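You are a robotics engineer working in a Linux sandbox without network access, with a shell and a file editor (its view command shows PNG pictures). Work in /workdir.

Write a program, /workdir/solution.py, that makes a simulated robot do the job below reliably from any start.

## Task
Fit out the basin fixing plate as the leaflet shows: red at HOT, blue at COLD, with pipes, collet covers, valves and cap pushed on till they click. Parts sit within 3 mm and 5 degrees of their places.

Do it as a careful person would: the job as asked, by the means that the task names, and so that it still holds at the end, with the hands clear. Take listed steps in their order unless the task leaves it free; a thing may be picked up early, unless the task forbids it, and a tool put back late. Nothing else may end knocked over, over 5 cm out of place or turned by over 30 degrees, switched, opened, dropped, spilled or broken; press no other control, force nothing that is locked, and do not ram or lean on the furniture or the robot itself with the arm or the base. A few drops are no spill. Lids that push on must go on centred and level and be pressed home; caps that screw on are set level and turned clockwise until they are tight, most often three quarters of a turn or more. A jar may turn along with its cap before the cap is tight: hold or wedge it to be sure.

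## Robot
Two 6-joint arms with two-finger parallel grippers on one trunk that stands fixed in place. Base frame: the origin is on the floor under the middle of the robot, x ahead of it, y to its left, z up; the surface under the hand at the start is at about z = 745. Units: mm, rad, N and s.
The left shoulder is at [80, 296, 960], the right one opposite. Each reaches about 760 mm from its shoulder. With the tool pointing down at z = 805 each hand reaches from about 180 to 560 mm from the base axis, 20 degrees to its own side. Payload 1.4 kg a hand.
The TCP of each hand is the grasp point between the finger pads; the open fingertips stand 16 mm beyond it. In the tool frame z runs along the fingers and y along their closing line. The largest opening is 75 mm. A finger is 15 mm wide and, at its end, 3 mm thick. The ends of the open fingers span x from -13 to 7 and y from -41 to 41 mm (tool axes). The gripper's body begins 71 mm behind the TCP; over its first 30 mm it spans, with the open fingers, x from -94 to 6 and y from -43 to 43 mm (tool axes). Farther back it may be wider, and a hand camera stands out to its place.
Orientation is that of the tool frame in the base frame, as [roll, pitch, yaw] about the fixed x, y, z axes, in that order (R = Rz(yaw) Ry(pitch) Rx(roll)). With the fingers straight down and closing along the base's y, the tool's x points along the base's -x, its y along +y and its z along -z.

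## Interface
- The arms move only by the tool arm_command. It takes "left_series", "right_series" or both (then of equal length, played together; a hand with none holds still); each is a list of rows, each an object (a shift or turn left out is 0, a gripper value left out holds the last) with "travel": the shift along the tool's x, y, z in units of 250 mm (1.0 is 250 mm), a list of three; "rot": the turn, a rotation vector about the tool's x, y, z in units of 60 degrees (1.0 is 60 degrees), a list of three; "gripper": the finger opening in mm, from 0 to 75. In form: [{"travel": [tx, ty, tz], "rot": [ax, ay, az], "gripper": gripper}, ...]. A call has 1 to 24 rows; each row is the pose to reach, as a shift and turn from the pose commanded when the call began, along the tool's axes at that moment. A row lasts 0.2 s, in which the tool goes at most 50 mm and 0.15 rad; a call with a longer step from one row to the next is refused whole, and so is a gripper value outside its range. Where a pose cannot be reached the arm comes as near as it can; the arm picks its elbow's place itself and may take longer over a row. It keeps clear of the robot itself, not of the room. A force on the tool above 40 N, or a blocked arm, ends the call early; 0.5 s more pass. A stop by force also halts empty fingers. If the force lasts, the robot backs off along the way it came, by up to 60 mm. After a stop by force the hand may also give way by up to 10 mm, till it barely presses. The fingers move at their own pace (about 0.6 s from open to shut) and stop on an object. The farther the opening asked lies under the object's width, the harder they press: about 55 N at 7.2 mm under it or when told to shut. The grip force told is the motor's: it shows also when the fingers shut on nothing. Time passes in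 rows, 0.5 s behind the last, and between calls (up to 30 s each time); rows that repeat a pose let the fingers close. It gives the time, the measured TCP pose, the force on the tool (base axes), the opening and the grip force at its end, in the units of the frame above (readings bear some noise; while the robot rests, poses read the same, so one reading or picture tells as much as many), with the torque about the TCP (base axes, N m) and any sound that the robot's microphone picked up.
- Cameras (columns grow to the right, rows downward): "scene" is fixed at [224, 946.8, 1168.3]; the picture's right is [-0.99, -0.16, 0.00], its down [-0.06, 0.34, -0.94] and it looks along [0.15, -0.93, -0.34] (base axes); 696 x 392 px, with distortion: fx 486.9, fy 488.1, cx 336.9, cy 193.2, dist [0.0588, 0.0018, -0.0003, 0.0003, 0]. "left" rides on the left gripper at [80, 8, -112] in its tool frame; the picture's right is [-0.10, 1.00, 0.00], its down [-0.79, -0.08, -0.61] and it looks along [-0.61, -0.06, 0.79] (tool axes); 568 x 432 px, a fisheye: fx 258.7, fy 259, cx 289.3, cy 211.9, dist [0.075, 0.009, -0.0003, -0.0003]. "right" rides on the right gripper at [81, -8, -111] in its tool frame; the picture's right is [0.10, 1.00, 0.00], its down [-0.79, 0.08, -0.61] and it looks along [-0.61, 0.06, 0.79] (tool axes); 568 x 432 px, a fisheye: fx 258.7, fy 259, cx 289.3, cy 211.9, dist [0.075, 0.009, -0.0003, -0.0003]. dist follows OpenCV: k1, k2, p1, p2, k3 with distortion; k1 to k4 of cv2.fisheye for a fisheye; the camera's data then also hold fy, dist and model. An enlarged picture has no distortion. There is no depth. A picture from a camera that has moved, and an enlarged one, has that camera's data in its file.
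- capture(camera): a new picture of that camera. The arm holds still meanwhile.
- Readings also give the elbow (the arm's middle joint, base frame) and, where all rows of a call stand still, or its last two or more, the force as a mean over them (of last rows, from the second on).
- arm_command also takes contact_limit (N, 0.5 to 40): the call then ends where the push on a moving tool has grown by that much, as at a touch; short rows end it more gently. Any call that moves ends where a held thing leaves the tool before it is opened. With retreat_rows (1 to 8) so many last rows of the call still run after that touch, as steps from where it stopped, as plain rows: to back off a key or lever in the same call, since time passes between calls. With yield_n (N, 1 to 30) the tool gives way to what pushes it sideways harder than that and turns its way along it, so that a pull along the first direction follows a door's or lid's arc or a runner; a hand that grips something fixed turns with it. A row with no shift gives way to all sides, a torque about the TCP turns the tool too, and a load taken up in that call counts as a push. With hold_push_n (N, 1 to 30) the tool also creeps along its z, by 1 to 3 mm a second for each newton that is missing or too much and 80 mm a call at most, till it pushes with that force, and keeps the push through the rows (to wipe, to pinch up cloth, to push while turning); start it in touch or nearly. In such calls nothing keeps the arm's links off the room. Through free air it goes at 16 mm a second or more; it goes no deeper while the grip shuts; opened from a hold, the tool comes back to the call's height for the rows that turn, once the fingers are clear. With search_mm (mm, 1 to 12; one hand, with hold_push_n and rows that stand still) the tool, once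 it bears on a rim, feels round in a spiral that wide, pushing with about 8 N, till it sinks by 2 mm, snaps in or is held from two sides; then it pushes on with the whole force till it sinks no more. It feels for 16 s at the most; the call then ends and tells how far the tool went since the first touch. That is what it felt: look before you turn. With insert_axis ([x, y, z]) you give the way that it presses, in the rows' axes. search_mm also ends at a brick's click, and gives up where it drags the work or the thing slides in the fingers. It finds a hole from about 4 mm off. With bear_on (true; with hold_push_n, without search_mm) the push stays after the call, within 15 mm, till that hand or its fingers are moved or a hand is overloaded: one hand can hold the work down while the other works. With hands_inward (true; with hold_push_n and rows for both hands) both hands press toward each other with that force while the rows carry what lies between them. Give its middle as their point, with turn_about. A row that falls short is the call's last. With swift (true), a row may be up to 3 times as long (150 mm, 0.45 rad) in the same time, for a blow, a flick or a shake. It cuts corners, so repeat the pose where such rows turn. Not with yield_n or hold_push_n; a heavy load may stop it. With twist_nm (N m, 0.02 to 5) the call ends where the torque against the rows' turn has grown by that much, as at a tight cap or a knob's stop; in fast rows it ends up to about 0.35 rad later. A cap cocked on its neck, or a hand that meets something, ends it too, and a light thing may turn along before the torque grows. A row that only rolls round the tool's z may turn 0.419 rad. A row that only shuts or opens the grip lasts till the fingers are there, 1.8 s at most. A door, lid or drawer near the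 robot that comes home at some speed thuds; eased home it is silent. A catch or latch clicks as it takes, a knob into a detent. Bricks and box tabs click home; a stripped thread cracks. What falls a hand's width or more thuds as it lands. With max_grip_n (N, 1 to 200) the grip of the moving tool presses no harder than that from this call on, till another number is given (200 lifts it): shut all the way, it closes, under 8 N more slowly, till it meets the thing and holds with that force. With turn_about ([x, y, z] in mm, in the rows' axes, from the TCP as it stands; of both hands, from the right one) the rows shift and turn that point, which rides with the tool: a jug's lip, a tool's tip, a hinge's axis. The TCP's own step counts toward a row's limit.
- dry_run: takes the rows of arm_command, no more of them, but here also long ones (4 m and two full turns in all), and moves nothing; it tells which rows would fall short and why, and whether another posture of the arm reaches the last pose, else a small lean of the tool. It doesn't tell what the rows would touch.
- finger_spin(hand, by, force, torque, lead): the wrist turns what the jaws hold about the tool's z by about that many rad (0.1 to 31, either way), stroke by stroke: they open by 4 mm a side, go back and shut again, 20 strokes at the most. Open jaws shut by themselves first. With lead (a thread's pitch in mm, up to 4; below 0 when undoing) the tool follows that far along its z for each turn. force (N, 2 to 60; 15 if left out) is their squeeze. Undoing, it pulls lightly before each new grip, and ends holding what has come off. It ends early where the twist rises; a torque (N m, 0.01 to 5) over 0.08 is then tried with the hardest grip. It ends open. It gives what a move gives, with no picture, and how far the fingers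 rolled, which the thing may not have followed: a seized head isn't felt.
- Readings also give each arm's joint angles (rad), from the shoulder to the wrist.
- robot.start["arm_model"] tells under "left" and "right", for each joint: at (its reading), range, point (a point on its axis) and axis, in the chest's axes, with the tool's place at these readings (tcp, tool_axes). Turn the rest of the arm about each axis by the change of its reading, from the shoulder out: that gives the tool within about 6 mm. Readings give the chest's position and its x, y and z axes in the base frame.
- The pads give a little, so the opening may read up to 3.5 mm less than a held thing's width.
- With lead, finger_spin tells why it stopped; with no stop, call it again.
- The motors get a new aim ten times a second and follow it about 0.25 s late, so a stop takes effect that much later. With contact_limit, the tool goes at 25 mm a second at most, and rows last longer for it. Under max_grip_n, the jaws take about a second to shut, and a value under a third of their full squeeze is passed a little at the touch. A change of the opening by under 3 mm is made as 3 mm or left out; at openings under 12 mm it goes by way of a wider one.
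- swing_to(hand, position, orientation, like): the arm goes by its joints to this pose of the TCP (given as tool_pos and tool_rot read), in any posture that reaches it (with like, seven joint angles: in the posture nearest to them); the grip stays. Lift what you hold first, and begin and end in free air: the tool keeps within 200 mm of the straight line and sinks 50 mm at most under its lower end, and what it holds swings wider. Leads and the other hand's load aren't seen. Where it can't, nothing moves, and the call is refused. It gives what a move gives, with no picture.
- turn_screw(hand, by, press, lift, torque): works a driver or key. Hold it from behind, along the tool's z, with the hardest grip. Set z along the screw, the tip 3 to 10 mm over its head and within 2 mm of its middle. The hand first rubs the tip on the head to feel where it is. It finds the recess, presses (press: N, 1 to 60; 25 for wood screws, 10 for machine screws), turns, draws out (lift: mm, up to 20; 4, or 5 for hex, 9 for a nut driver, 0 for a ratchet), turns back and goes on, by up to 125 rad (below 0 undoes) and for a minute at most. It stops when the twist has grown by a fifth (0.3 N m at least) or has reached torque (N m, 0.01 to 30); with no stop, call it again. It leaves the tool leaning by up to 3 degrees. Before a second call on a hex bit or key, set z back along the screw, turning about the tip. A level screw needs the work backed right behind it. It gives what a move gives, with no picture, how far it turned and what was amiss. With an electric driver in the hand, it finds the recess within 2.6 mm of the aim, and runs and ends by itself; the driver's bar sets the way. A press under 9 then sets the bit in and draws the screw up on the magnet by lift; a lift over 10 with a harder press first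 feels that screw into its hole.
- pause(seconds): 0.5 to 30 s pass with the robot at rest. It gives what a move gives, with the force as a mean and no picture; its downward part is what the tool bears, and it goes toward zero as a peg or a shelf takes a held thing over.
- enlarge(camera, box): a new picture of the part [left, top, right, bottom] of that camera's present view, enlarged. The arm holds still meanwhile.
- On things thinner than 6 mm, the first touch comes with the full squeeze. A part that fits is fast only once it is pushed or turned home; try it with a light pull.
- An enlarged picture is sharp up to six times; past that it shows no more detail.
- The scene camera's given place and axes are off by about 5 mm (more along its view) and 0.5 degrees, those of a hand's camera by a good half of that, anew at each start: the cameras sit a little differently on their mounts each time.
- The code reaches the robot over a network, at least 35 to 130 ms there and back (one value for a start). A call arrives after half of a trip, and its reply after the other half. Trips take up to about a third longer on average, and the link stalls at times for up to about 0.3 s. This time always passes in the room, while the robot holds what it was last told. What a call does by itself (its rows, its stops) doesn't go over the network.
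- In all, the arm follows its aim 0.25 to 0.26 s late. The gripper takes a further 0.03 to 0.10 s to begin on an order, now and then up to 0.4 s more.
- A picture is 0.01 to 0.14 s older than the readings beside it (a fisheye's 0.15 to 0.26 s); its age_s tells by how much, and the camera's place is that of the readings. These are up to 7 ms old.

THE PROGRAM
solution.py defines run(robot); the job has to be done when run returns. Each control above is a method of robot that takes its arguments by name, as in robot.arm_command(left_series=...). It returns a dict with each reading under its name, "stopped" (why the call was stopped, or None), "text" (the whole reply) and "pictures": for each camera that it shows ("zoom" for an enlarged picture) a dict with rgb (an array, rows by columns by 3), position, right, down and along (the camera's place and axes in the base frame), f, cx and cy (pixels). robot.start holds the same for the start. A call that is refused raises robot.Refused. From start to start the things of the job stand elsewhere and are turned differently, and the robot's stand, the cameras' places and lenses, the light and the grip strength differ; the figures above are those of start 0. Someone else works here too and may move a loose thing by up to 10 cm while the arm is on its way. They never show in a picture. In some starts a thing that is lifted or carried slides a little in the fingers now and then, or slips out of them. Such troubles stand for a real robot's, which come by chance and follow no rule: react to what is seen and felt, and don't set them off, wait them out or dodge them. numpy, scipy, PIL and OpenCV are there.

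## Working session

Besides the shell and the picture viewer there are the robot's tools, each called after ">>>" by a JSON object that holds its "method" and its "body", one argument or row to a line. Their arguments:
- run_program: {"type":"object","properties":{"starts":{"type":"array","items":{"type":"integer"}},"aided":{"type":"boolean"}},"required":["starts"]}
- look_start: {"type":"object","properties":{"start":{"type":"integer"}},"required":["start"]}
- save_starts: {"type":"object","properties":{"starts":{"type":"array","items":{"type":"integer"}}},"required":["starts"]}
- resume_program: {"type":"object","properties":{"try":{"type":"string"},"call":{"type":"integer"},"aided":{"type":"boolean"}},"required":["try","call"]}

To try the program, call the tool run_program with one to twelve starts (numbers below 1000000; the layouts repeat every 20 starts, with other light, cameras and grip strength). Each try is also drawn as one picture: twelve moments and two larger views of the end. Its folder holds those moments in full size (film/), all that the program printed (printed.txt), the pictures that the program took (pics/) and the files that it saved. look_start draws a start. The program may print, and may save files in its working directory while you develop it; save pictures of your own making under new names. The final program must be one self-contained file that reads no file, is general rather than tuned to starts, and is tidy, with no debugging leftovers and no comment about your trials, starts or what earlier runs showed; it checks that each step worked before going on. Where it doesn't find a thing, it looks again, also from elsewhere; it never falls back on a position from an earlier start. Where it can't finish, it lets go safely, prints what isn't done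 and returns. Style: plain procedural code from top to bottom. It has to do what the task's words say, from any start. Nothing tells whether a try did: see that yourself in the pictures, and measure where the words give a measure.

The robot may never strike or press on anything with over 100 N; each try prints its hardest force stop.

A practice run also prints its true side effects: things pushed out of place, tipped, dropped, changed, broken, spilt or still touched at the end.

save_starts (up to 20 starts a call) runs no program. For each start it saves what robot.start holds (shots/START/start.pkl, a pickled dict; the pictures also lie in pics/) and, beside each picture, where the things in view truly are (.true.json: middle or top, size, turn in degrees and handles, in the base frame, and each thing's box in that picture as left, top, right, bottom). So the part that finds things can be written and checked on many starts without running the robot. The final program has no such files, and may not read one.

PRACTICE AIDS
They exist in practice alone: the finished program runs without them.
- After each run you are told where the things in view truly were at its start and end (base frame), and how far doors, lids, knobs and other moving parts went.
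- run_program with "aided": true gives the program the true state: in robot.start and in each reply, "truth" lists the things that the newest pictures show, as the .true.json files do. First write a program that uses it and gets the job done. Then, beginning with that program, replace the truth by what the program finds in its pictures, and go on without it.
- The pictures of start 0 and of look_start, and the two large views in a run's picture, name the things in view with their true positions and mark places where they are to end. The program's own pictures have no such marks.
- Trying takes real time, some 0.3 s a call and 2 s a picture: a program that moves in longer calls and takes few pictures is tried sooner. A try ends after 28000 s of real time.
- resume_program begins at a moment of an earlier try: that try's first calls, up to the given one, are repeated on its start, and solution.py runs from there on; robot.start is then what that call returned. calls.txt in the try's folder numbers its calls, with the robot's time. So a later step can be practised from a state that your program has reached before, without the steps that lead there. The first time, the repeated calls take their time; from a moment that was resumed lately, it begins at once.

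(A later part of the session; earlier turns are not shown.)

```bash
cd /workdir && cat dev/src/50_arm.py
```

```text
# ---------------------------------------------------------------- the arms

JOINT_LOW = np.array([-2.583, -1.536, 0.035, -1.536, 0.035, -2.059])
JOINT_HIGH = np.array([3.019, 2.059, 3.054, 1.536, 3.107, 2.059])
UPPER_ARM, FOREARM, WRIST = 264.0, np.array([245.0, 0, 60]), 74.0
TOOL_OFFSET = np.array([44.0, 0, 166.3])
TOOL_AXES = np.array([[0, 0, 1.0], [0, 1, 0], [-1, 0, 0]])
STIFFNESS = np.array([80, 80, 80, 10, 10, 10.0])
TRAIL = np.array([[-4, -26, -12, -11, -10, -11], [4, 18, 9, 10, 10, 11]]) / 1000
LEAST_STEP = np.array([0.002, 0.003, 0.005, 0.003, 0.003, 0.003])
SAG = np.array([0.0009, 0.0013, 0.004])
PLAY = np.array([0.0028, 0.001, 0.0002, 0.0005, 0.002, 0.0007])
ERROR_SPREAD = np.r_[[0.04] * 6, [0.001] * 3, [0.0005] * 6, [0.004] * 3, [4.0] * 3, [0.005] * 3, [1.5] * 3]

WORLD = {}
ARM = {}
PART = {}
#D TRACE = []


class Trouble(Exception):
    """A step did not work out."""


def tool_axes(azimuth, tilt):
    """The tool pointing down, leaned by tilt so that it points toward the azimuth, the camera behind it."""
    return (turn(Z, azimuth) @ turn(Y, 180 - tilt))[:3, :3]


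def chain(hand, q):
    """Points of the shoulder, elbow, forearm's end and wrist, and the tool's pose, in the robot's frame."""
    side = SIDE[hand]
    R = spin(-side * q[0] * Z)
    shoulder = np.array([60, 300 * side, 960]) + 20 * R[:, 0]
    elbow = shoulder + R @ spin(q[1] * Y) @ (UPPER_ARM * Z)
    R = R @ spin((q[1] + q[2] - np.pi / 2) * Y)
    end = elbow + R @ FOREARM
    R = R @ spin(q[3] * Y)
    wrist = end + WRIST * R[:, 0]
    R = R @ spin(side * (q[4] - np.pi / 2) * Z) @ TOOL_AXES @ spin(-side * q[5] * Z)
    return np.array([shoulder, elbow, end, wrist]), pose(wrist + R @ TOOL_OFFSET, R)


def joints_for(hand, T):
    """Joint angles for a tool pose in the robot's frame, or for many; NaN where the pose is too far."""
    side = SIDE[hand]
    x, y, z = np.moveaxis(T[..., :3, 3] - T[..., :3, :3] @ TOOL_OFFSET - (60, 300 * side, 960), -1, 0)
    swing = np.arctan2(y, x)
    cos, sin = np.cos(swing)[..., None], np.sin(swing)[..., None]
    ahead, across, above = cos * T[..., 0, :3] + sin * T[..., 1, :3], cos * T[..., 1, :3] - sin * T[..., 0, :3], T[..., 2, :3]
    pitch, yaw = np.arctan2(-above[..., 2], ahead[..., 2]), np.arcsin(across[..., 2].clip(-1, 1))
    below = -np.sin(pitch)[..., None] * ahead - np.cos(pitch)[..., None] * above
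    out, up = np.hypot(x, y) - 20 - WRIST * np.cos(pitch), z + WRIST * np.sin(pitch)
    fore = np.linalg.norm(FOREARM)
    cosine = (out ** 2 + up ** 2 - UPPER_ARM ** 2 - fore ** 2) / (2 * UPPER_ARM * fore)
    bend = np.where(abs(cosine) <= 1, np.arccos(cosine.clip(-1, 1)), np.nan)
    shoulder = np.arctan2(out, up) - np.arctan2(fore * np.sin(bend), UPPER_ARM + fore * np.cos(bend))
    elbow = bend + np.arctan2(FOREARM[2], FOREARM[0])
    return np.stack([-side * swing, shoulder, elbow, pitch - shoulder - elbow + np.pi / 2,
                     np.pi / 2 + side * yaw, side * np.arctan2(below[..., 1], below[..., 0])], -1)


def joint_error(hand, q, lean, error):
    """True minus read joint angles: offsets, sag under the arm's weight and play against the last move."""
    points, T = chain(hand, q)
    weights = np.vstack([(points[:-1] + points[1:]) / 2, apply(T, (-44, 0, -100))])
    outward = np.array([np.cos(q[0]), -SIDE[hand] * np.sin(q[0]), 0])
    load = [((weights[j:] - points[j]) @ outward) @ np.array([14, 10, 4.5, 10])[j:] / 1000 for j in range(3)]
    return error[:6] + np.r_[0, (SAG + error[6:9]) * load, 0, 0] - (PLAY + error[9:15]) * lean


def true_base(hand, error):
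    return WORLD["base"] @ nudged(np.eye(4), error[21:27], np.array([60, 300 * SIDE[hand], 900]))


def true_tool(hand, q, lean, error):
    return true_base(hand, error) @ chain(hand, q + joint_error(hand, q, lean, error))[1]


def true_mount(hand, error):
    return pose(error[18:21]) @ ARM[hand]["mount"] @ pose(axes=spin(error[15:18]))


def tool(hand):
    """Where the tool truly is, in the work frame."""
    arm = ARM[hand]
    return true_tool(hand, arm["q"], arm["lean"], arm["error"])


def motor_angles(hand, T):
    """The readings at which the tool is truly at T, with the joints in the middle of their play."""
    error = ARM[hand]["error"]
    q = joints_for(hand, inverse(true_base(hand, error)) @ T)
    return q if np.isnan(q).any() else q - joint_error(hand, q - error[:6], 0, error)


def posture(hand):
    """The present joint angles without their play."""
    return ARM[hand]["q"] - PLAY * ARM[hand]["lean"]


def motion_matrix(hand, q, point):
    """How each joint turns the tool (first three rows) and shifts a point of it (last three), in the work frame."""
    T = true_tool(hand, q, 0, ARM[hand]["error"])
    steps = [true_tool(hand, q + 1e-4 * joint, 0, ARM[hand]["error"]) @ inverse(T) for joint in np.eye(6)]
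    return np.array([np.r_[spin_of(S[:3, :3]), apply(S, point) - point] for S in steps]).T / 1e-4


def ease(q):
    """How far (rad) joint angles stay from the joints' ends and from a stretched elbow."""
    return np.nan_to_num(np.minimum(np.minimum(q - JOINT_LOW, JOINT_HIGH - q).min(-1), (q[..., 2] - 0.45) / 2), nan=-1.0)


def read_pose(reply, hand):
    return pose(reply[hand + "_tool_pos"], Rotation.from_euler("xyz", reply[hand + "_tool_rot"]).as_matrix())


def heard(*sounds):
    """How often such sounds have been heard so far."""
    return sum(any(sound in line for sound in sounds) for line in WORLD["heard"])


def take_readings(reply):
    WORLD["heard"] += [line for line in reply["text"].splitlines() if line.startswith("heard")]
    for hand, arm in ARM.items():
        q = joints_for(hand, read_pose(reply, hand))
        if np.isnan(q).any():
            q = np.delete(reply[hand + "_joint angles"], 2)
        arm["lean"] = np.clip(arm["lean"] + (q - arm["q"]) / np.maximum(PLAY, 0.001), -1, 1)
        arm.update(q=q, opening=reply[hand + "_gripper_width"], force=np.array(reply[hand + "_contact_force"]),
                   torque=np.array(reply[hand + "_ft_torque"]))
    return reply


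def wake(robot):
    scene = robot.start["pictures"]["scene"]
    WORLD.update(base=np.eye(4), plate=np.eye(4), leaflet=[], scene=dict(lens_of(scene), T=camera_pose(scene)), heard=[])
    for hand in SIDE:
        T, picture = read_pose(robot.start, hand), robot.start["pictures"][hand]
        ARM[hand] = dict(q=joints_for(hand, T), lean=np.zeros(6), aim=T, trail=TRAIL.copy(),
                         error=np.zeros(len(ERROR_SPREAD)), part=None, held=None, load=0.0, astray=False, cast=np.zeros(2),
                         mount=inverse(T) @ camera_pose(picture), lens=lens_of(picture))
    take_readings(robot.start)


def send(robot, hand, aims, grip=None, **options):
    """Plays commanded tool poses (robot's frame); tells whether they ran to their end."""
    arm = ARM[hand]
    steps = []
    for aim in aims:
        last = steps[-1] if steps else arm["aim"]
        distance, degrees = apart(last, aim)
        count = int(max(distance / 48, degrees / 8.3)) + 1
        steps += [between(last, aim, (k + 1) / count) for k in range(count)]
    for first in range(0, len(steps), 24):
        moves = [inverse(arm["aim"]) @ T for T in steps[first:first + 24]]
        rows = [{"travel": (T[:3, 3] / 250).tolist(), "rot": (spin_of(T[:3, :3]) * 3 / np.pi).tolist()} for T in moves]
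        if grip is not None:
            rows[0]["gripper"] = float(grip)
        reply = take_readings(robot.arm_command(**{hand + "_series": rows}, **options))
        arm["aim"] = steps[first:first + 24][-1]
        if reply["stopped"] or "out of reach" in reply["text"]:
            arm.update(aim=chain(hand, arm["q"] + arm["trail"].mean(0))[1], astray=True)
            return False
    return True


def regain_aim(robot, hand):
    """After a stop the commanded pose is known only roughly; in free air this sets it anew."""
    arm = ARM[hand]
    if not arm["astray"]:
        return
    try:
        take_readings(robot.swing_to(hand=hand, position=arm["aim"][:3, 3].tolist(), like=np.insert(arm["q"], 2, 0).tolist(),
                                     orientation=Rotation.from_matrix(arm["aim"][:3, :3]).as_euler("xyz").tolist()))
        arm["astray"] = False
        #D log('   regained', hand, (joints_for(hand, arm['aim']) - arm['q']) * 1000)
    except robot.Refused:
        pass


def give(hand, q, force, point=np.zeros(3)):
    """How far the joints' aims have to lie beyond q for a point of the tool to push with a force (N, work frame)."""
    T = true_tool(hand, q, 0, ARM[hand]["error"])
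    return motion_matrix(hand, q, apply(T, point))[3:].T @ force / 1000 / STIFFNESS


def check_grip(hand):
    arm = ARM[hand]
    part = arm["part"]
    if part and part["kind"] == "patch" and heard("crash") and not part["broken"]:
        part["broken"] = True
        raise Trouble("the patch broke")
    if part and arm["opening"] < WIDTH[part["kind"]] - 7:
        part["last"] = held_pose(hand)
        arm.update(part=None, held=None, load=0.0)
        raise Trouble(f"the {part['name']} slipped out of the fingers")


def follow(robot, hand, path, rest=4, grip=None, free=True):
    """Takes the joints through a list of postures, aiming ahead of each joint by what its friction, play and load take.

    After a move through free air it notes how far each joint trailed in the direction in which it went.
    """
    arm = ARM[hand]
    start = last = posture(hand)
    centre = apply(arm["held"], arm["part"]["body"]["middle"]) if arm["part"] else np.zeros(3)
    sag = [give(hand, q, arm["load"] * Z, centre) if arm["load"] else 0 for q in [start, *path]]
    way, aims, middle = np.zeros(6), [], arm["trail"].mean(0)
    lag = np.nan_to_num(joints_for(hand, arm["aim"]) - arm["q"] - sag[0])
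    still = arm["q"] + middle + 0.6 * (lag.clip(*arm["trail"]) - middle)
    for q, extra in zip(path, sag[1:]):
        moving = abs(q - last) > 0.0015
        way, last = np.where(moving, np.sign(q - last), way), np.where(moving, q, last)
        aims.append(chain(hand, np.where(way == 0, still, q + way * PLAY + np.where(way < 0, *arm["trail"])) + extra)[1])
    #D before = arm["q"], lag
    done = send(robot, hand, aims + aims[-1:] * rest, grip)
    #D TRACE.append(dict(n=_ST['n'], hand=hand, start=before[0], lag0=before[1], want=path[-1] - start, way=way, q=arm["q"], aim=joints_for(hand, aims[-1]), miss=path[-1] - posture(hand), trail=arm["trail"].copy(), force=arm["force"], done=done, free=free, rest=rest, rows=len(path), part=arm["part"] and arm["part"]["kind"], unit=give(hand, path[-1], Z, centre), load=arm["load"]))
    if done:
        went = way * (posture(hand) - start) > 0.0015
        arm["lean"] = np.where(went & (abs(path[-1] - start) > 0.02), way, arm["lean"])
        if free and rest:
            arm["astray"] = arm["astray"] or abs(path[-1] - posture(hand)).max() > 0.08
            miss = (path[-1] - posture(hand)).clip(-0.03, 0.03)
            arm["trail"] = arm["trail"] + np.array([way < 0, way > 0]) * np.where(went, 0.5 * miss, 0.6 * miss + way * LEAST_STEP / 2)
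    check_grip(hand)
    return done


def glide(robot, hand, T, pace=8.0, **options):
    """Moves the tool on a straight line, by about pace mm a row."""
    start = tool(hand)
    distance, degrees = apart(start, T)
    count = int(max(distance, 4 * degrees) / pace) + 1
    path = [motor_angles(hand, between(start, T, (k + 1) / count)) for k in range(count)]
    if np.isnan(path).any():
        raise Trouble("a place is out of reach")
    return follow(robot, hand, path, **options)


def settle(robot, hand, T, point, within=0.5, height=1.0, degrees=1.0, tries=10):
    """Brings a point that the tool carries to where it is with the tool at T, moving as few joints as will do.

    Joints that stick or jump are used less from then on, and the limits widen from try to try.
    """
    weight, doubt = np.r_[[57.3 / degrees] * 3, 1 / within, 1 / within, 1 / height], LEAST_STEP / 2
    for attempt in range(tries + 1):
        off = T @ inverse(tool(hand))
        miss = weight * np.r_[spin_of(off[:3, :3]), point - apply(inverse(off), point)]
        #D log('      settle', attempt, miss / weight * np.repeat([57.3, 1], 3))
        near = max(np.linalg.norm(miss[:3]), np.linalg.norm(miss[3:5]), abs(miss[5])) < 1 + attempt / 12
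        if near or attempt == tries:
            return near
        motion = weight[:, None] * motion_matrix(hand, posture(hand), point)
        plans = []
        for chosen in np.array(np.meshgrid(*[(0, 1)] * 6)).reshape(6, -1).T[1:]:
            step = np.linalg.lstsq(motion * chosen, miss, rcond=None)[0] * chosen
            step = np.sign(step) * np.maximum(abs(step), LEAST_STEP)
            plans.append((((miss - motion @ step) ** 2).sum() + ((motion * chosen * doubt) ** 2).sum(), step))
        step = min(plans, key=lambda plan: plan[0])[1]
        aim = posture(hand) + step
        follow(robot, hand, [aim], rest=4)
        doubt = np.where(step == 0, doubt, np.sqrt(0.7 * doubt ** 2 + 0.3 * (aim - posture(hand)) ** 2))


def joint_line(start, end, step=0.09):
    count = int(abs(end - start).max() / step) + 1
    shares = np.sin(np.linspace(0, np.pi / 2, int(count * 1.3) + 2)[1:]) ** 2
    return [start + share * (end - start) for share in shares]


def snap(robot, camera, point=None, radius=None):
    """A picture of a camera; with a point, an enlarged one of the ball of that radius round it."""
    arm = ARM.get(camera)
    if point is None:
        picture = robot.capture(camera=camera)["pictures"][camera]
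    else:
        lens = dict(arm["lens"], T=tool(camera) @ true_mount(camera, arm["error"])) if arm else WORLD["scene"]
        ball = project(lens, point + radius * unit(np.array(np.meshgrid(*[(-1.0, 0, 1)] * 3)).reshape(3, -1).T))
        size = lens["size"]
        low, high = np.clip(ball.min(0), 0, np.subtract(size, 40)), np.clip(ball.max(0), 40, size)
        picture = robot.enlarge(camera=camera, box=[int(v) for v in (*low, *high)])["pictures"]["zoom"]
    view = dict(make_view(picture, camera_pose(picture)), camera=camera)
    arms = [thing for hand in ARM if hand != camera for thing in arm_shapes(hand, ARM[hand]["q"])]
    if not arm:
        return dict(view, T=WORLD["scene"]["T"], hand=arms)
    q = joints_for(camera, view["T"] @ inverse(arm["mount"]))
    view = placed(dict(view, q=arm["q"] if np.isnan(q).any() else q, lean=arm["lean"], opening=arm["opening"]))
    return dict(view, hand=view["hand"] + arms)


def placed(view):
    """Sets a view's true camera pose, and the hand that shows in it, from its readings."""
    hand = view["camera"]
    view["tool"] = true_tool(hand, view["q"], view["lean"], ARM[hand]["error"])
    view["T"] = view["tool"] @ true_mount(hand, ARM[hand]["error"])
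    view["hand"] = fingers(view["tool"], view["opening"]) + [(solid(PALM[hand]["hulls"][:2]), view["tool"])]
    return view


def fingers(T, opening):
    return [(FINGERS[side], T @ pose((0, side * opening / 2, 0))) for side in (1, -1)]


def hand_shapes(hand, T, opening):
    return fingers(T, opening) + [(PALM[hand], T)]


def arm_shapes(hand, q):
    """The whole arm in a posture, roughly."""
    joints = apply(WORLD["base"], chain(hand, q)[0])
    links = [(link, pose(a, aligned(Z, b - a))) for link, a, b in zip(LINKS, joints, joints[1:])]
    return links + hand_shapes(hand, true_tool(hand, q, ARM[hand]["lean"], ARM[hand]["error"]), ARM[hand]["opening"])


def held_pose(hand):
    return tool(hand) @ ARM[hand]["held"]


def is_parked(hand):
    return abs(posture(hand) - ARM[hand]["parked"]).max() < 0.15


def in_the_way(hand):
    """All that a hand has to keep clear of, with the other arm and its load."""
    other = ARM[OTHER[hand]]
    load = [(other["part"]["body"], held_pose(OTHER[hand]))] if other["part"] else []
    return things() + arm_shapes(OTHER[hand], other["q"]) + load
```

```bash
cd /workdir && cat dev/src/00_head.py dev/src/35_kit.py dev/src/40_fit.py dev/src/90_job.py
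```

```text
"""Fit out the basin fixing plate as the leaflet shows."""
import cv2
import numpy as np
from scipy.linalg import block_diag
from scipy.optimize import least_squares
from scipy.sparse import coo_matrix
from scipy.sparse.csgraph import connected_components
from scipy.spatial import ConvexHull
from scipy.spatial.transform import Rotation

X, Y, Z = np.eye(3)

# In the leaflet's order: name, kind, colour, place across the plate, height of the part's foot when it is home,
# and the height at which the foot meets what it goes into or over.
KIT = [("red pipe", "pipe", "red", PITCH, FLOOR, BRASS_TOP),
       ("blue pipe", "pipe", "blue", -PITCH, FLOOR, BRASS_TOP),
       ("red collet cover", "cover", "red", PITCH, BRASS_TOP, PIPE_TOP),
       ("blue collet cover", "cover", "blue", -PITCH, BRASS_TOP, PIPE_TOP),
       ("waste pipe", "waste", "grey", 0, FLOOR, WASTE_TOP),
       ("patch", "patch", "green", 0, BLOCK_TOP, PIPE_TOP),
       ("hot rose", "rose", "chrome", PITCH, PATCH_TOP, PIPE_TOP),
       ("cold rose", "rose", "chrome", -PITCH, PATCH_TOP, PIPE_TOP),
       ("collar", "collar", "white", 0, PATCH_TOP, WASTE_PIPE_TOP),
       ("red valve", "valve", "red", PITCH, PIPE_TOP - 20, PIPE_TOP),
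       ("blue valve", "valve", "blue", -PITCH, PIPE_TOP - 20, PIPE_TOP),
       ("cap", "cap", "orange", 0, WASTE_PIPE_TOP - 17, WASTE_PIPE_TOP)]
RINGS = ("cover", "rose", "collar", "cap")
CLICKING = ("pipe", "cover", "waste", "valve", "cap")
CLICKS = ("snap", "click")
# The patch is brittle and is held with no more than this force (N).
PATCH_SQUEEZE = 22
# Across the grip (mm), the heights of grips above the foot (mm) and the weight (N).
WIDTH = dict(pipe=15, cover=30, waste=32, patch=12, rose=50, collar=56, valve=33.4, cap=41)
GRIP_HEIGHTS = dict(pipe=(66, 50, 25), cover=(0,), waste=(70, 52, 34, 16), rose=(0,), collar=(0,), valve=(54,), cap=(11,))
WEIGHT = dict(pipe=0.1, cover=0.05, waste=0.2, patch=2.0, rose=0.2, collar=0.15, valve=1.0, cap=0.1)


def list_parts():
    for name, kind, colour, across, home, entry in KIT:
        body = part_shape(kind, colour)
        PART[name] = dict(name=name, kind=kind, body=body, skin=skin(body, 4), seat=pose((0, across, home)), entry=entry,
                          pose=None, last=None, missed=[], clicked=False, broken=False, fitted=False)


def seat_of(part):
    return WORLD["plate"] @ part["seat"]


def on_its_axis(part, T):
    """Whether a part at T is in or over what it is to go in or over."""
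    local = inverse(seat_of(part)) @ T
    return np.hypot(*local[:2, 3]) < 8 and local[2, 2] > 0.97 and -6 < local[2, 3] < part["entry"] - part["seat"][2, 3] - 1


def lose_sight_of(part):
    """Forgets a part's pose, but for where to look for it first."""
    if part["pose"] is not None:
        part.update(last=part["pose"], pose=None)


def furniture():
    return [(PLATE, WORLD["plate"]), (BOARD, np.eye(4)), (BENCH_TOP, np.eye(4)), (PLINTH, WORLD["base"]), *WORLD["leaflet"]]


def things(*without):
    """The furniture and all parts whose place is known, but for the given ones."""
    return furniture() + [(part["body"], part["pose"]) for part in PART.values()
                          if part["pose"] is not None and not any(part is other for other in without)]


# ---------------------------------------------------------------- fitting shapes to pictures

def lens_of(picture):
    return dict(focal=np.array([picture["f"], picture.get("fy", picture["f"])]),
                centre=np.array([picture["cx"], picture["cy"]]), size=np.array(picture["rgb"].shape[1::-1]),
                fisheye=np.array(picture["dist"][:4]) if picture.get("model") == "fisheye" else None)


def make_view(picture, T):
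    """A picture with its lens and the camera's pose (columns: right, down, along)."""
    lab = cv2.cvtColor(picture["rgb"].astype(np.float32) / 255, cv2.COLOR_RGB2Lab)
    gain = 50 / max(np.median(lab[..., 0]), 20) * np.float32([1, 1.5, 1.5])
    return dict(lens_of(picture), T=T, rgb=picture["rgb"], lab=cv2.GaussianBlur(lab * gain, (0, 0), 0.8))


def camera_pose(picture):
    axes = np.stack([picture["right"], picture["down"], picture["along"]], 1)
    return pose(picture["position"], Rotation.from_matrix(axes).as_matrix())


def project(view, points):
    local = apply(inverse(view["T"]), np.atleast_2d(points))
    if view["fisheye"] is None:
        return view["centre"] + view["focal"] * local[:, :2] / np.maximum(local[:, 2:], 1.0)
    theta = np.arctan2(np.linalg.norm(local[:, :2], axis=1), local[:, 2])
    bent = theta * np.polyval([*view["fisheye"][::-1], 1], theta ** 2)
    return view["centre"] + view["focal"] * unit(local[:, :2]) * bent[:, None]


def sight(view, pixels):
    """Directions of pixels in the camera's own axes."""
    flat = (np.atleast_2d(pixels) - view["centre"]) / view["focal"]
    if view["fisheye"] is None:
        return unit(np.c_[flat, np.ones(len(flat))])
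    theta = bent = np.linalg.norm(flat, axis=1)
    for _ in range(10):
        theta = bent / np.polyval([*view["fisheye"][::-1], 1], theta ** 2)
    return np.c_[unit(flat) * np.sin(theta)[:, None], np.cos(theta)]


def in_picture(view, pixels, border=3):
    return (pixels > border).all(1) & (pixels < view["size"] - 1 - border).all(1)


def sample(image, pixels):
    flat = pixels.reshape(len(pixels), -1, 2).astype(np.float32)
    values = cv2.remap(image, flat, None, cv2.INTER_LINEAR, borderMode=cv2.BORDER_REPLICATE)
    return values.reshape(pixels.shape[:-1] + image.shape[2:])


def visible_edges(view, body, T, others=(), most=600):
    """Indices of the shape's edge samples that the view shows."""
    ray = apply(inverse(T), view["T"][:3, 3]) - body["points"]
    left, right = (body["left"] * ray).sum(1) > 0, (body["right"] * ray).sum(1) > 0
    index = np.flatnonzero((left != right) | body["sharp"] & left)
    index = index[in_picture(view, project(view, apply(T, body["points"][index])))] if len(index) else index
    index = index[::1 + len(index) // (2 * most)]
    return index[~hidden(apply(T, body["points"][index]), view["T"][:3, 3], [(body, T), *others, *view.get("hand", ())])]


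def edge_lines(view, points, along):
    """Pixels of edge samples, the edges' normals there and how far (px a mm) a shift moves them across."""
    pixels = project(view, points)
    slope = np.stack([project(view, points + 0.1 * axis) - pixels for axis in (X, Y, Z)], 2) / 0.1
    normal = unit(np.einsum("nij,nj->ni", slope, along))[:, ::-1] * (1, -1)
    return pixels, normal, np.einsum("ni,nij->nj", normal, slope)


def edge_profiles(view, pixels, normal, reach):
    """Offsets (px) across each edge, and how much like that edge the picture is there (0 to 1)."""
    offsets = np.arange(-reach - 1, reach + 2)
    line = pixels[:, None] + offsets[:, None] * normal[:, None]
    side = 1.5 * normal[:, None, ::-1] * (1, -1)
    before, middle, after = (sample(view["lab"], line + k * side) for k in (-1, 0, 1))
    mean = (before + middle + after) / 3
    across = np.linalg.norm(mean[:, 2:] - mean[:, :-2], axis=2) / 2
    lengthwise = np.linalg.norm(after - before, axis=2)[:, 1:-1] / 3
    return offsets[1:-1], np.maximum(across - 0.7 * lengthwise, 0)


def edge_offsets(view, pixels, normal, blur):
    """For each sample the offset (px) to the picture's edges within about blur px, and its weight."""
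    offsets, strength = edge_profiles(view, pixels, normal, int(2.5 * blur.max()) + 2)
    before, here, after = strength[:, :-2], strength[:, 1:-1], strength[:, 2:]
    peak = (here > before) & (here >= after)
    place = offsets[1:-1] + peak * 0.5 * (before - after) / np.minimum(before - 2 * here + after, -1e-6)
    vote = peak * here ** 2 / (here ** 2 + 4) * np.sqrt(here.clip(0, 9)) * np.exp(-0.5 * (place / blur[:, None]) ** 2)
    total = vote.sum(1) + 1e-9
    return (vote * place).sum(1) / total, total / (total + 0.5)


def fit_pose(body, T, views, others=(), blurs=(2, 1.4, 1, 0.7, 0.5, 0.35, 0.3), hold=None, most=600):
    """Moves a shape till its edges lie on the pictures' edges, seeking within each blur (mm) in turn.

    hold(T) gives further equations (rows, wanted values) for the step. Returns the pose and the share of edges found.
    """
    found = 0.0
    for blur in blurs:
        middle = apply(T, body["middle"])
        rows, wanted = [np.diag([body["radius"]] * 3 + [1] * 3) * 0.3 / blur], [np.zeros(6)]
        weights = [np.zeros(most // 15 + 25)]
        for view in views:
            index = visible_edges(view, body, T, others, most)
            if len(index) < 8:
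                continue
            points = apply(T, body["points"][index])
            pixels, normal, slope = edge_lines(view, points, body["along"][index] @ T[:3, :3].T)
            scale = np.linalg.norm(slope, axis=1)
            offset, weight = edge_offsets(view, pixels, normal, np.maximum(blur * scale, 0.8))
            trust = np.sqrt(weight / (1 + (0.4 * scale) ** 2))
            rows.append(trust[:, None] * np.c_[np.cross(points - middle, slope), slope])
            wanted.append(trust * offset)
            weights.append(weight)
        if hold:
            more = hold(T)
            rows, wanted = rows + [more[0]], wanted + [more[1]]
        step = np.linalg.lstsq(np.concatenate(rows), np.concatenate(wanted), rcond=None)[0]
        T, found = nudged(T, step, middle), np.concatenate(weights).mean()
    return T, found


def edge_evidence(views, body, T, others, blur=0.5):
    """How many edge samples a view bears out, beyond those that chance would."""
    total = 0.0
    for view in views:
        index = visible_edges(view, body, T, others, 3000)
        if len(index):
            pixels, normal, slope = edge_lines(view, apply(T, body["points"][index]), body["along"][index] @ T[:3, :3].T)
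            total += (edge_offsets(view, pixels, normal, np.maximum(blur * np.linalg.norm(slope, axis=1), 0.8))[1] - 0.25).sum()
    return total / max(len(views), 1)


def near_pose(body, aim, turns, shifts, axes=np.eye(3)):
    """Equations that keep a fit near a pose: within turns (degrees) about and shifts (mm) along the given axes."""
    rows = block_diag(axes.T, axes.T) * 3 / np.r_[np.radians(turns), shifts][:, None]
    return lambda T: (rows, rows @ np.r_[spin_of(aim[:3, :3] @ T[:3, :3].T), apply(aim - T, body["middle"])])


# ---------------------------------------------------------------- the job

def put_aside(robot, hand, avoid=NOWHERE):
    """Sets the part in the hand down on a free spot; on its seat's axis it just lets go."""
    part = ARM[hand]["part"]
    if on_its_axis(part, held_pose(hand)):
        return let_go(robot, hand, opening_for(part, False))
    goal = plan_lay_down(hand, avoid)
    carry_over(robot, hand, goal)
    set_down(robot, hand, goal)


def move_aside(robot, part, hand, grasp, avoid):
    """Takes a part as it lies and puts it on a free spot, away from the points to avoid."""
    if take(robot, hand, part, grasp):
        lift(robot, hand)
        look_in_hand(robot, hand)
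        put_aside(robot, hand, avoid)
    search(robot, part)


def make_room(robot, part):
    """Where no grip leads to a part's seat, moves that part or else a loose one that is in the hand's way."""
    grip = plan_pick_up(part, things(part)) if part["kind"] != "patch" else None
    if grip:
        return move_aside(robot, part, *grip, part["pose"][None, :3, 3])
    loose = [other for other in PART.values() if other is not part and not other["fitted"] and other["pose"] is not None]
    grip = plan_leg(part, things(part, *loose)) or plan_pick_up(part, things(part, *loose))
    if not grip:
        raise Trouble(f"no grip was found for the {part['name']}")
    hand, grasp = grip[:2]
    at = reach_pose(part, part["pose"], grasp)
    way = np.vstack([apply(at @ pose(-back * Z), PALM_SKIN[hand]) for back in (-70, 0, STAND_OFF)])
    for other in sorted(loose, key=lambda other: grip_room(hand, part, part["pose"], grasp, True, [(other["body"], other["pose"])])):
        grip = plan_pick_up(other, things(other)) if other["kind"] != "patch" else None
        if grip:
            return move_aside(robot, other, *grip, way[way[:, 2] < 90])
    raise Trouble(f"the {part['name']} cannot be got at")


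def advance(robot, part):
    """Takes a part one leg of its way to its seat."""
    if part["pose"] is None:
        search(robot, part)
    leg = plan_leg(part, things(part))
    if leg is None:
        return make_room(robot, part)
    hand, grasp, goal, *onward = leg
    started = on_its_axis(part, part["pose"])
    if not take(robot, hand, part, grasp):
        return
    if started:
        now = held_pose(hand)
        seat = goal if part["kind"] in ("valve", "patch") else pose(goal[:3, 3], aligned(now[:3, 2], Z) @ now[:3, :3])
    else:
        lift(robot, hand)
        if onward:
            travel(robot, hand, goal @ inverse(ARM[hand]["held"]))
            hand_over(robot, hand, onward[0])
            hand, goal = OTHER[hand], onward[1]
        carry_over(robot, hand, goal)
        if not on_its_axis(part, goal):
            look_in_hand(robot, hand)
            return set_down(robot, hand, goal)
        #D save_state('over ' + part['name'])
        seat = thread(robot, hand, goal, part["entry"], HOVER)
        if part["kind"] == "patch":
            seat = thread(robot, hand, goal, PIN_TOP, 5)
    push_home(robot, hand, seat)
    part["fitted"] = is_home(robot, hand, part) and (part["clicked"] or part["kind"] not in CLICKING)


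def recover(robot):
    """After a trouble, empties the hands and parks them."""
    for hand, arm in sorted(ARM.items(), key=lambda item: item[1]["part"] is not None):
        for _ in range(3):
            try:
                if arm["part"]:
                    put_aside(robot, hand)
                park(robot, hand)
                break
            except Trouble as trouble:
                print(f"While clearing the {hand} hand: {trouble}.")
                send(robot, hand, [shifted(arm["aim"], 25 * Z)] * 3)


def fit(robot, part):
    for _ in range(16):
        if part["fitted"] or part["broken"] or any(arm["part"] for arm in ARM.values()):
            break
        try:
            #D save_state(part['name'])
            advance(robot, part)
        except Trouble as trouble:
            print(f"Trying again: {trouble}.")
            recover(robot)
            lose_sight_of(part)
    if not part["fitted"]:
        raise Trouble(f"the {part['name']} could not be fitted")


def run(robot):
    wake(robot)
    list_parts()
    try:
        survey(robot)
        for part in PART.values():
            fit(robot, part)
            #D log('====', part['name'], part['fitted'])
    except Trouble as trouble:
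        print(f"Stopped: {trouble}.")
    recover(robot)
    missing = [part["name"] for part in PART.values() if not part["fitted"]]
    print("Not fitted: " + ", ".join(missing) + "." if missing else "All parts are fitted.")
```

```bash
cd /workdir && cat dev/src/65_parts.py dev/src/70_survey.py dev/t_all.py dev/build.py
```

```text
# ---------------------------------------------------------------- finding the parts

CORNER, CELLS, CELL = np.array([-390.0, -552.0]), (190, 368), 3.0
LAYERS = np.arange(-6.0, 130, 12)
LEVELS = {0: BENCH, 1: 0.0, 2: 15.0, 3: 28.0, 7: PATCH_TOP}


def rests(kind):
    """The ways in which a part may lie about."""
    if kind == "patch":
        return [turn(Z, yaw) for yaw in range(-90, 90, 10)]
    if kind in RINGS:
        return [np.eye(4)] + [turn(Z, yaw) @ turn(Y, tilt) for tilt, last in ((30, 360), (90, 180)) for yaw in range(0, last, 45)]
    return [np.eye(4)] + [turn(Z, yaw) @ turn(Y, 90) @ turn(Z, 90) for yaw in range(0, 360, 15)]


def variants(part, T):
    """Poses that fill much the same room as T."""
    if part["kind"] == "valve":
        return [T @ turn(Z, roll) for roll in range(0, 360, 15)]
    if part["kind"] == "patch" or abs(T[2, 2]) > 0.5 and part["kind"] not in RINGS:
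        return [T]
    return [T, T @ pose(2 * part["body"]["middle"]) @ turn(X, 180)]


def lowest(body, T):
    return apply(T, body["corners"])[:, 2].min()


def footing():
    """For each level, the cells where something can lie on it."""
    grid = np.mgrid[:CELLS[0], :CELLS[1]].reshape(2, -1).T * CELL + CORNER
    patch = PART["patch"]
    solid = furniture() + ([(patch["body"], patch["pose"])] if patch["pose"] is not None else [])
    gaps = [[clearance(np.c_[grid, np.full(len(grid), z)], solid, 12) for z in (level - 3, level + 16)] for level in LEVELS.values()]
    return {layer: ((below < 0) & (above > 0)).reshape(CELLS) for layer, (below, above) in zip(LEVELS, gaps)}


def likeness(volume, body, T, layer):
    """For each cell, how well the tints round it suit the body with its middle there and its underside in that layer."""
    span = np.arange(-int(body["radius"] / CELL) - 4, int(body["radius"] / CELL) + 5) * CELL
    T = shifted(T, -apply(T, body["middle"]) * (1, 1, 0) - lowest(body, T) * Z)
    heights = np.arange(6, apply(T, body["corners"])[:, 2].max(), 12)[:len(LAYERS) - layer]
    cells = np.stack(np.meshgrid(heights, span, span, indexing="ij"), -1)[..., [1, 2, 0]]
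    gaps = {tint: clearance(cells.reshape(-1, 3), [(solid([h for h in body["hulls"] if tint_of(h) == tint]), T)], 12)
            for tint in {tint_of(hull) for hull in body["hulls"]}}
    score = 0
    for tint, gap in gaps.items():
        inside, shell = gap < 0, (gap < 10) & (np.min(list(gaps.values()), axis=0) > 3)
        template = (inside / max(inside.sum(), 1) - shell / max(shell.sum(), 1)).reshape(cells.shape[:3])
        score += sum(cv2.filter2D(volume[layer + k][tint], -1, sheet) for k, sheet in enumerate(template)) / len(gaps)
    return score


def guesses(part, volume, ground):
    """Poses at which the tints suggest the part, the likeliest places first."""
    body, others, peaks = part["body"], things(part), []
    for layer in ground:
        room = cv2.dilate(ground[layer].astype(np.uint8), np.ones([2 * int(0.7 * body["radius"] / CELL) + 1] * 2, np.uint8))
        for T in rests(part["kind"]) if room.any() else ():
            score = likeness(volume, body, T, layer) * room
            for cell in np.argwhere((score == cv2.dilate(score, np.ones((15, 15), np.uint8))) & (score > 0.15)):
                at = np.r_[CORNER + CELL * cell - apply(T, body["middle"])[:2], LEVELS[layer] - lowest(body, T)]
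                peaks.append((score[tuple(cell)], cell, shifted(T, at)))
    chosen, core = [], body["middle"] + 0.6 * (body["corners"][::4] - body["middle"])
    for score, cell, T in sorted(peaks, key=lambda peak: -peak[0])[:200]:
        in_stand = T[2, 2] > 0.9 and part["kind"] not in RINGS
        if sum(abs(cell - other).max() < 8 for other, _ in chosen) < 3 and (in_stand or clearance(apply(T, core), others, 1).min() > -2):
            chosen.append((cell, T))
    return [T for _, T in chosen[:24]]


def best_views(views, body, T, others, count=6):
    """The views that show most of a body, and from nearest."""
    points = apply(T, body["corners"][::3])
    worth = [(in_picture(v, project(v, points)) & ~hidden(points, v["T"][:3, 3], others + v["hand"])).mean()
             / np.linalg.norm(points.mean(0) - v["T"][:3, 3]) for v in views]
    return [views[k] for k in np.argsort(worth)[::-1][:count] if worth[k] > 0]


def colour_match(views, body, T):
    """How far a body at T has its own tints in the views (0 to 1), and the area (mm2 a view) that bears it out."""
    sums, evidence = np.zeros((len(TINTS), 2)), 0.0
    views = [view for view in views if view["camera"] in ARM]
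    for view in views:
        eye, labels = view["T"][:3, 3], np.full(view["rgb"].shape[:2], 255, np.uint8)
        distances = np.linalg.norm(apply(T, body["middles"]) - eye, axis=1)
        for k in np.argsort(-distances):
            pixels = project(view, apply(T, body["hulls"][k]["corners"])).clip(-5000, 5000)
            cv2.fillConvexPoly(labels, cv2.convexHull(pixels.round().astype(np.int32)), tint_of(body["hulls"][k]))
        inside = labels < 255
        values, labels = tints(view)[inside], labels[inside]
        own, shown = values[np.arange(len(labels)), labels], values[:, -1]
        area = (distances.mean() / view["focal"][0]) ** 2
        np.add.at(sums, labels, area * np.c_[own, shown])
        evidence += area * (own - shown / 2).sum() / len(views)
    shown = sums[:, 1] > 30
    return (sums[shown, 0] / sums[shown, 1]).mean() if shown.any() else 0.0, evidence


def laid_flat(part, T):
    """T made level on what it stands on or on its seat's axis, if it nearly is so. A lying pipe is rolled till its x points down."""
    body, kind = part["body"], part["kind"]
    if on_its_axis(part, T) and kind != "patch":
        seat = seat_of(part)
        return pose((*seat[:2, 3], max(T[2, 3], seat[2, 3])), aligned(T[:3, 2], Z) @ T[:3, :3])
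    if kind in ("pipe", "waste") and abs(T[2, 2]) < 0.7:
        return T @ turn(Z, heading(-T[2, :2]))
    flat = nudged(T, np.r_[spin_of(aligned(T[:3, 2], np.sign(T[2, 2]) * Z)), 0, 0, 0], apply(T, body["middle"]))
    levels = np.array([BENCH, 0] + {"pipe": [CUP_FLOOR], "waste": [CUP_FLOOR], "patch": [RAIL_TOP]}.get(kind, []))
    rise = min(levels - lowest(body, flat), key=abs)
    upright, within = (0.99, 1.6) if kind in RINGS else (0.995, 3) if kind == "patch" else (0.98, 3)
    return shifted(flat, rise * Z) if abs(T[2, 2]) > upright and abs(rise) < within else T


def near_rest(part, aim, turns, shifts):
    """Equations that keep a fit near a pose and, where the part lies low, just touching the board or the bench."""
    body = part["body"]
    near = near_pose(body, aim, turns, shifts)
    if lowest(body, aim) > 10 or part["kind"] == "patch" or aim[2, 2] > 0.95 and part["kind"] not in RINGS:
        return near

    def equations(T):
        points = apply(T, part["skin"])
        gaps = clearance(points, GROUND)
        point, (rows, wanted) = points[gaps.argmin()], near(T)
        normal = (clearance(point + 0.1 * np.eye(3), GROUND) - gaps.min()) / 0.1
        return np.vstack([rows, 10 * np.r_[np.cross(point - apply(T, body["middle"]), normal), normal]]), np.r_[wanted, -10 * gaps.min()]

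    return equations


def best_variant(part, T, views, others, turns=(20, 20, 30), shifts=(10, 10, 4)):
    """Fits the likeliest variants of a pose; returns the best one and the share of its edges found."""
    body = part["body"]

    def worth(fit):
        unlikely = 0.5 * (fit[2, 2] < -0.5) + (lowest(body, fit) < lowest(body, T) - 5)
        return (edge_evidence(views, body, fit, others) + colour_match(views, body, fit)[1] / 20) * (1 - unlikely)

    fits = [fit_pose(body, start, views, others, (1.4, 1, 0.7, 0.5, 0.4), near_rest(part, start, turns, shifts), 200)
            for start in sorted(variants(part, T), key=worth)[-3:]]
    #D log('   variants', [(round(float(worth(f[0])), 1), round(float(f[1]), 2)) for f in fits])
    return max(fits, key=lambda fit: worth(fit[0]))


def likelihood(part, middle):
    """How far a place is to be believed: less where the part was sought in vain, or far from where it last was."""
    far = part["last"] is not None and np.linalg.norm((middle - part["last"][:3, 3])[:2]) > 170
    return (0.85 if far else 1) * 0.75 ** sum(np.linalg.norm(middle - place) < 20 for place in part["missed"])


def spot(part, views, volume, ground):
    """The part's likeliest pose on the given ground, and how well it suits the views."""
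    body, others, rough = part["body"], things(part), []
    for count, guess in enumerate(guesses(part, volume, ground)):
        if count > 3 and max((fit[0] for fit in rough), default=0) > 0.55:
            break
        near = best_views(views, body, guess, others)
        T, found = fit_pose(body, guess, near, others, (4, 3, 2, 1.4, 1, 0.6), near_pose(body, guess, (20, 20, 30), (10, 10, 4)), 100)
        colours = min(colour_match(near, body, T)[0] + 0.35, 1)
        colours *= 0.85 if part["kind"] in RINGS and T[2, 2] < 0.97 else 1
        middle = apply(T, body["middle"])[None]
        if colours > 0.6 and clearance(middle, others)[0] > -2 and clearance(middle, WORLD["leaflet"])[0] > 20:
            colours *= likelihood(part, middle[0])
            rough.append((found * colours, colours, T, near))
    fits = [(*best_variant(part, T, near, others), colours) for _, colours, T, near in sorted(rough, key=lambda fit: -fit[0])[:2]]
    #D log('spot', part['name'], [(round(float(f), 2), round(float(c), 2), apply(T, body['middle']).round().astype(int).tolist(), round(angle(T[:3, 2], Z))) for f, c, T, _ in sorted(rough, key=lambda f: -f[0])[:5]], [round(float(f[1]), 2) for f in fits])
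    T, found, colours = max(fits, key=lambda fit: fit[1] * fit[2], default=(None, 0, 0))
    return T, found * colours


def spot_on_axis(part, views):
    """The part's likeliest pose at or on the way down to its seat, and how well it suits the views."""
    body, others = part["body"], things(part)
    starts = [seat_of(part) @ pose(up * Z) for up in np.arange(0, part["entry"] - part["seat"][2, 3], 3)]
    near = best_views(views, body, starts[0], others)
    T = max(starts, key=lambda start: edge_evidence(near, body, start, others, 1.5))
    T = fit_pose(body, T, near, others, (3, 2, 1.4), near_pose(body, T, (3, 3, 10), (2, 2, 4)))[0]
    T, found = best_variant(part, T, near, others, (3, 3, 10), (2, 2, 3))
    #D log('spot on axis', part['name'], found, colour_match(near, body, T)[0], show(T), heading(T[:3, 0]))
    return T, (found - 0.08) * min(colour_match(near, body, T)[0] + 0.35, 1)


def spot_all(parts, views):
    volume = [np.ascontiguousarray(overhead(views, CORNER, CELLS, z, CELL)[0].transpose(2, 0, 1)) for z in LAYERS]
    ground = footing()
    for part in sorted(parts, key=lambda part: -part["body"]["radius"]):
        T, score = spot(part, views, volume, {layer: ground[layer] for layer in (0, 1)})
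        if score < 0.4 or part["kind"] == "patch":
            T, score = max((T, score), spot(part, views, volume, {layer: ground[layer] for layer in (2, 3, 7)}), key=lambda fit: fit[1])
        if part["last"] is not None and np.linalg.norm((part["last"] - seat_of(part))[:2, 3]) < 20:
            T, score = max((T, score), spot_on_axis(part, views), key=lambda fit: fit[1])
        part["pose"] = laid_flat(part, T) if score > 0.33 else None
        #D log('  found', part['name'], score)


# ---------------------------------------------------------------- the first look round

PARKINGS = np.array([(swing, *fold, 1.57, 0) for fold in ((-0.3, 1.7, 1.1), (-0.6, 2.3, 0.8)) for swing in (-0.9, -0.45, -1.35)])
# For the left hand, in the robot's frame: the tool's place, azimuth, tilt and roll.
LOOKS = [(380, 330, 960, 10, 0, 0), (470, 400, 910, 15, 10, -50), (500, 300, 930, 0, 15, 45), (510, 170, 920, -15, 15, 0),
         (520, 60, 930, -30, 35, 0), (450, 60, 930, -65, 25, -40), (400, 80, 920, -25, 5, 60), (330, 150, 880, -20, 10, -60),
         (400, 230, 930, 30, 30, 20), (300, 300, 1000, 0, 25, 0)]


def look_postures(hand, shift):
    side = SIDE[hand]
    postures = [joints_for(hand, pose(np.add((x, y, z), shift) * (1, side, 1), tool_axes(side * azimuth, tilt)) @ turn(Z, side * roll))
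                for x, y, z, azimuth, tilt, roll in LOOKS]
    return [q for q in postures if ease(q) > 0]


def choose_parking(hand):
    """The parked posture that keeps farthest out of the scene camera's view of the work."""
    work = np.array([(x, y, z) for x in (480, 640) for y in (-160, 40, 240) for z in (760, 900)], float)
    lines = np.linspace(work, WORLD["scene"]["T"][:3, 3], 50).reshape(-1, 3)
    ARM[hand]["parked"] = max(PARKINGS, key=lambda q: clearance(lines, arm_shapes(hand, q), 40).min())


def aim_scene_camera(robot):
    """Corrects the scene camera's pose by the plate in its picture."""
    scene, plate = WORLD["scene"], WORLD["plate"]
    scene["T"] = WORLD["base"] @ scene["T"]
    view, axes = snap(robot, "scene", apply(plate, PLATE["middle"]), 150), scene["T"][:3, :3]
    starts = [shifted(plate, axes @ (right, down, 0)) for right in range(-32, 33, 4) for down in range(-32, 33, 4)]
    fits = [fit_pose(PLATE, T, [view], things()[1:], (2, 2, 1.4, 1, 1, 0.7, 0.5, 0.4), near_pose(PLATE, T, (1.5, 1.5, 2), (8, 8, 20), axes))
            for T in sorted(starts, key=lambda T: edge_evidence([view], PLATE, T, [], 1.5))[-4:]]
    T, found = max(fits, key=lambda fit: fit[1])
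    scene.update(T=plate @ inverse(T) @ scene["T"], sure=bool(found > 0.45))
    #D log('scene', [round(float(f[1]), 2) for f in fits], axes.T @ (T[:3, 3] - plate[:3, 3]), np.degrees(spin_of(T[:3, :3])) * 10); jpg('scene', view, [(PLATE, T)])


def survey(robot):
    """Looks round with both hands, learns the arms' errors and finds the plate, the leaflet and the parts."""
    views = []
    for hand in SIDE:
        choose_parking(hand)
        follow(robot, hand, joint_line(posture(hand), ARM[hand]["parked"]), rest=0)
    for shift in ((0, 0, 0), (-25, -20, 25)):
        for hand in SIDE:
            for q in look_postures(hand, shift):
                follow(robot, hand, joint_line(posture(hand), q))
                views.append(snap(robot, hand))
            follow(robot, hand, joint_line(posture(hand), ARM[hand]["parked"]), rest=0)
        points, misfit = fit_arms(views, *adjust_bundle(views))
        #D log('misfit', misfit)
        learn_casts(views)
        plate = find_plate(views)
        if plate is not None:
            WORLD["leaflet"] = find_leaflet(set_work_frame(views, points, plate))
            spot_all(list(PART.values()), views)
            aim_scene_camera(robot)
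            return
    raise Trouble("the fixing plate was not found")
def dev_run(robot):
    if STATE: load_state()
    else: wake(robot); list_parts(); survey(robot)
    try:
        for part in list(PART.values())[:globals().get('UPTO', 99)]:
            if part['name'] in globals().get('SKIP', ()): continue
            for _ in range(globals().get('LEGS', 7)):
                if part['fitted'] or part['broken'] or any(a['part'] for a in ARM.values()): break
                try: save_state(part['name']); advance(robot, part)
                except Trouble as trouble:
                    print(f"Trying again: {trouble}."); recover(robot); lose_sight_of(part)
            log('====', part['name'], part['fitted'])
            if not part['fitted']: print('gave up at', part['name']); break
        recover(robot)
    finally: save_state('end')
import sys,glob,re
src=''.join(open(f).read() for f in sorted(glob.glob('/workdir/dev/src/*.py')))
if len(sys.argv)>1 and sys.argv[1]!='final':
    src=src.replace('def run(robot)','def main_run(robot)').replace('#D ','')+open('/workdir/dev/harness.py').read()+open(sys.argv[1]).read()
    src+='\nSTATE=None\n'
    for a in sys.argv[2:]:
        if a.endswith('.pkl'):
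            import base64,zlib;a='STATE=%r'%base64.b64encode(zlib.compress(open(a,'rb').read()))
        src+='\n'+a+'\n'
else:
    src=''.join(l for l in src.splitlines(True) if not l.lstrip().startswith('#D '))
compile(src,'solution.py','exec');open('/workdir/solution.py','w').write(src);print(len(src.splitlines()),'lines')
```

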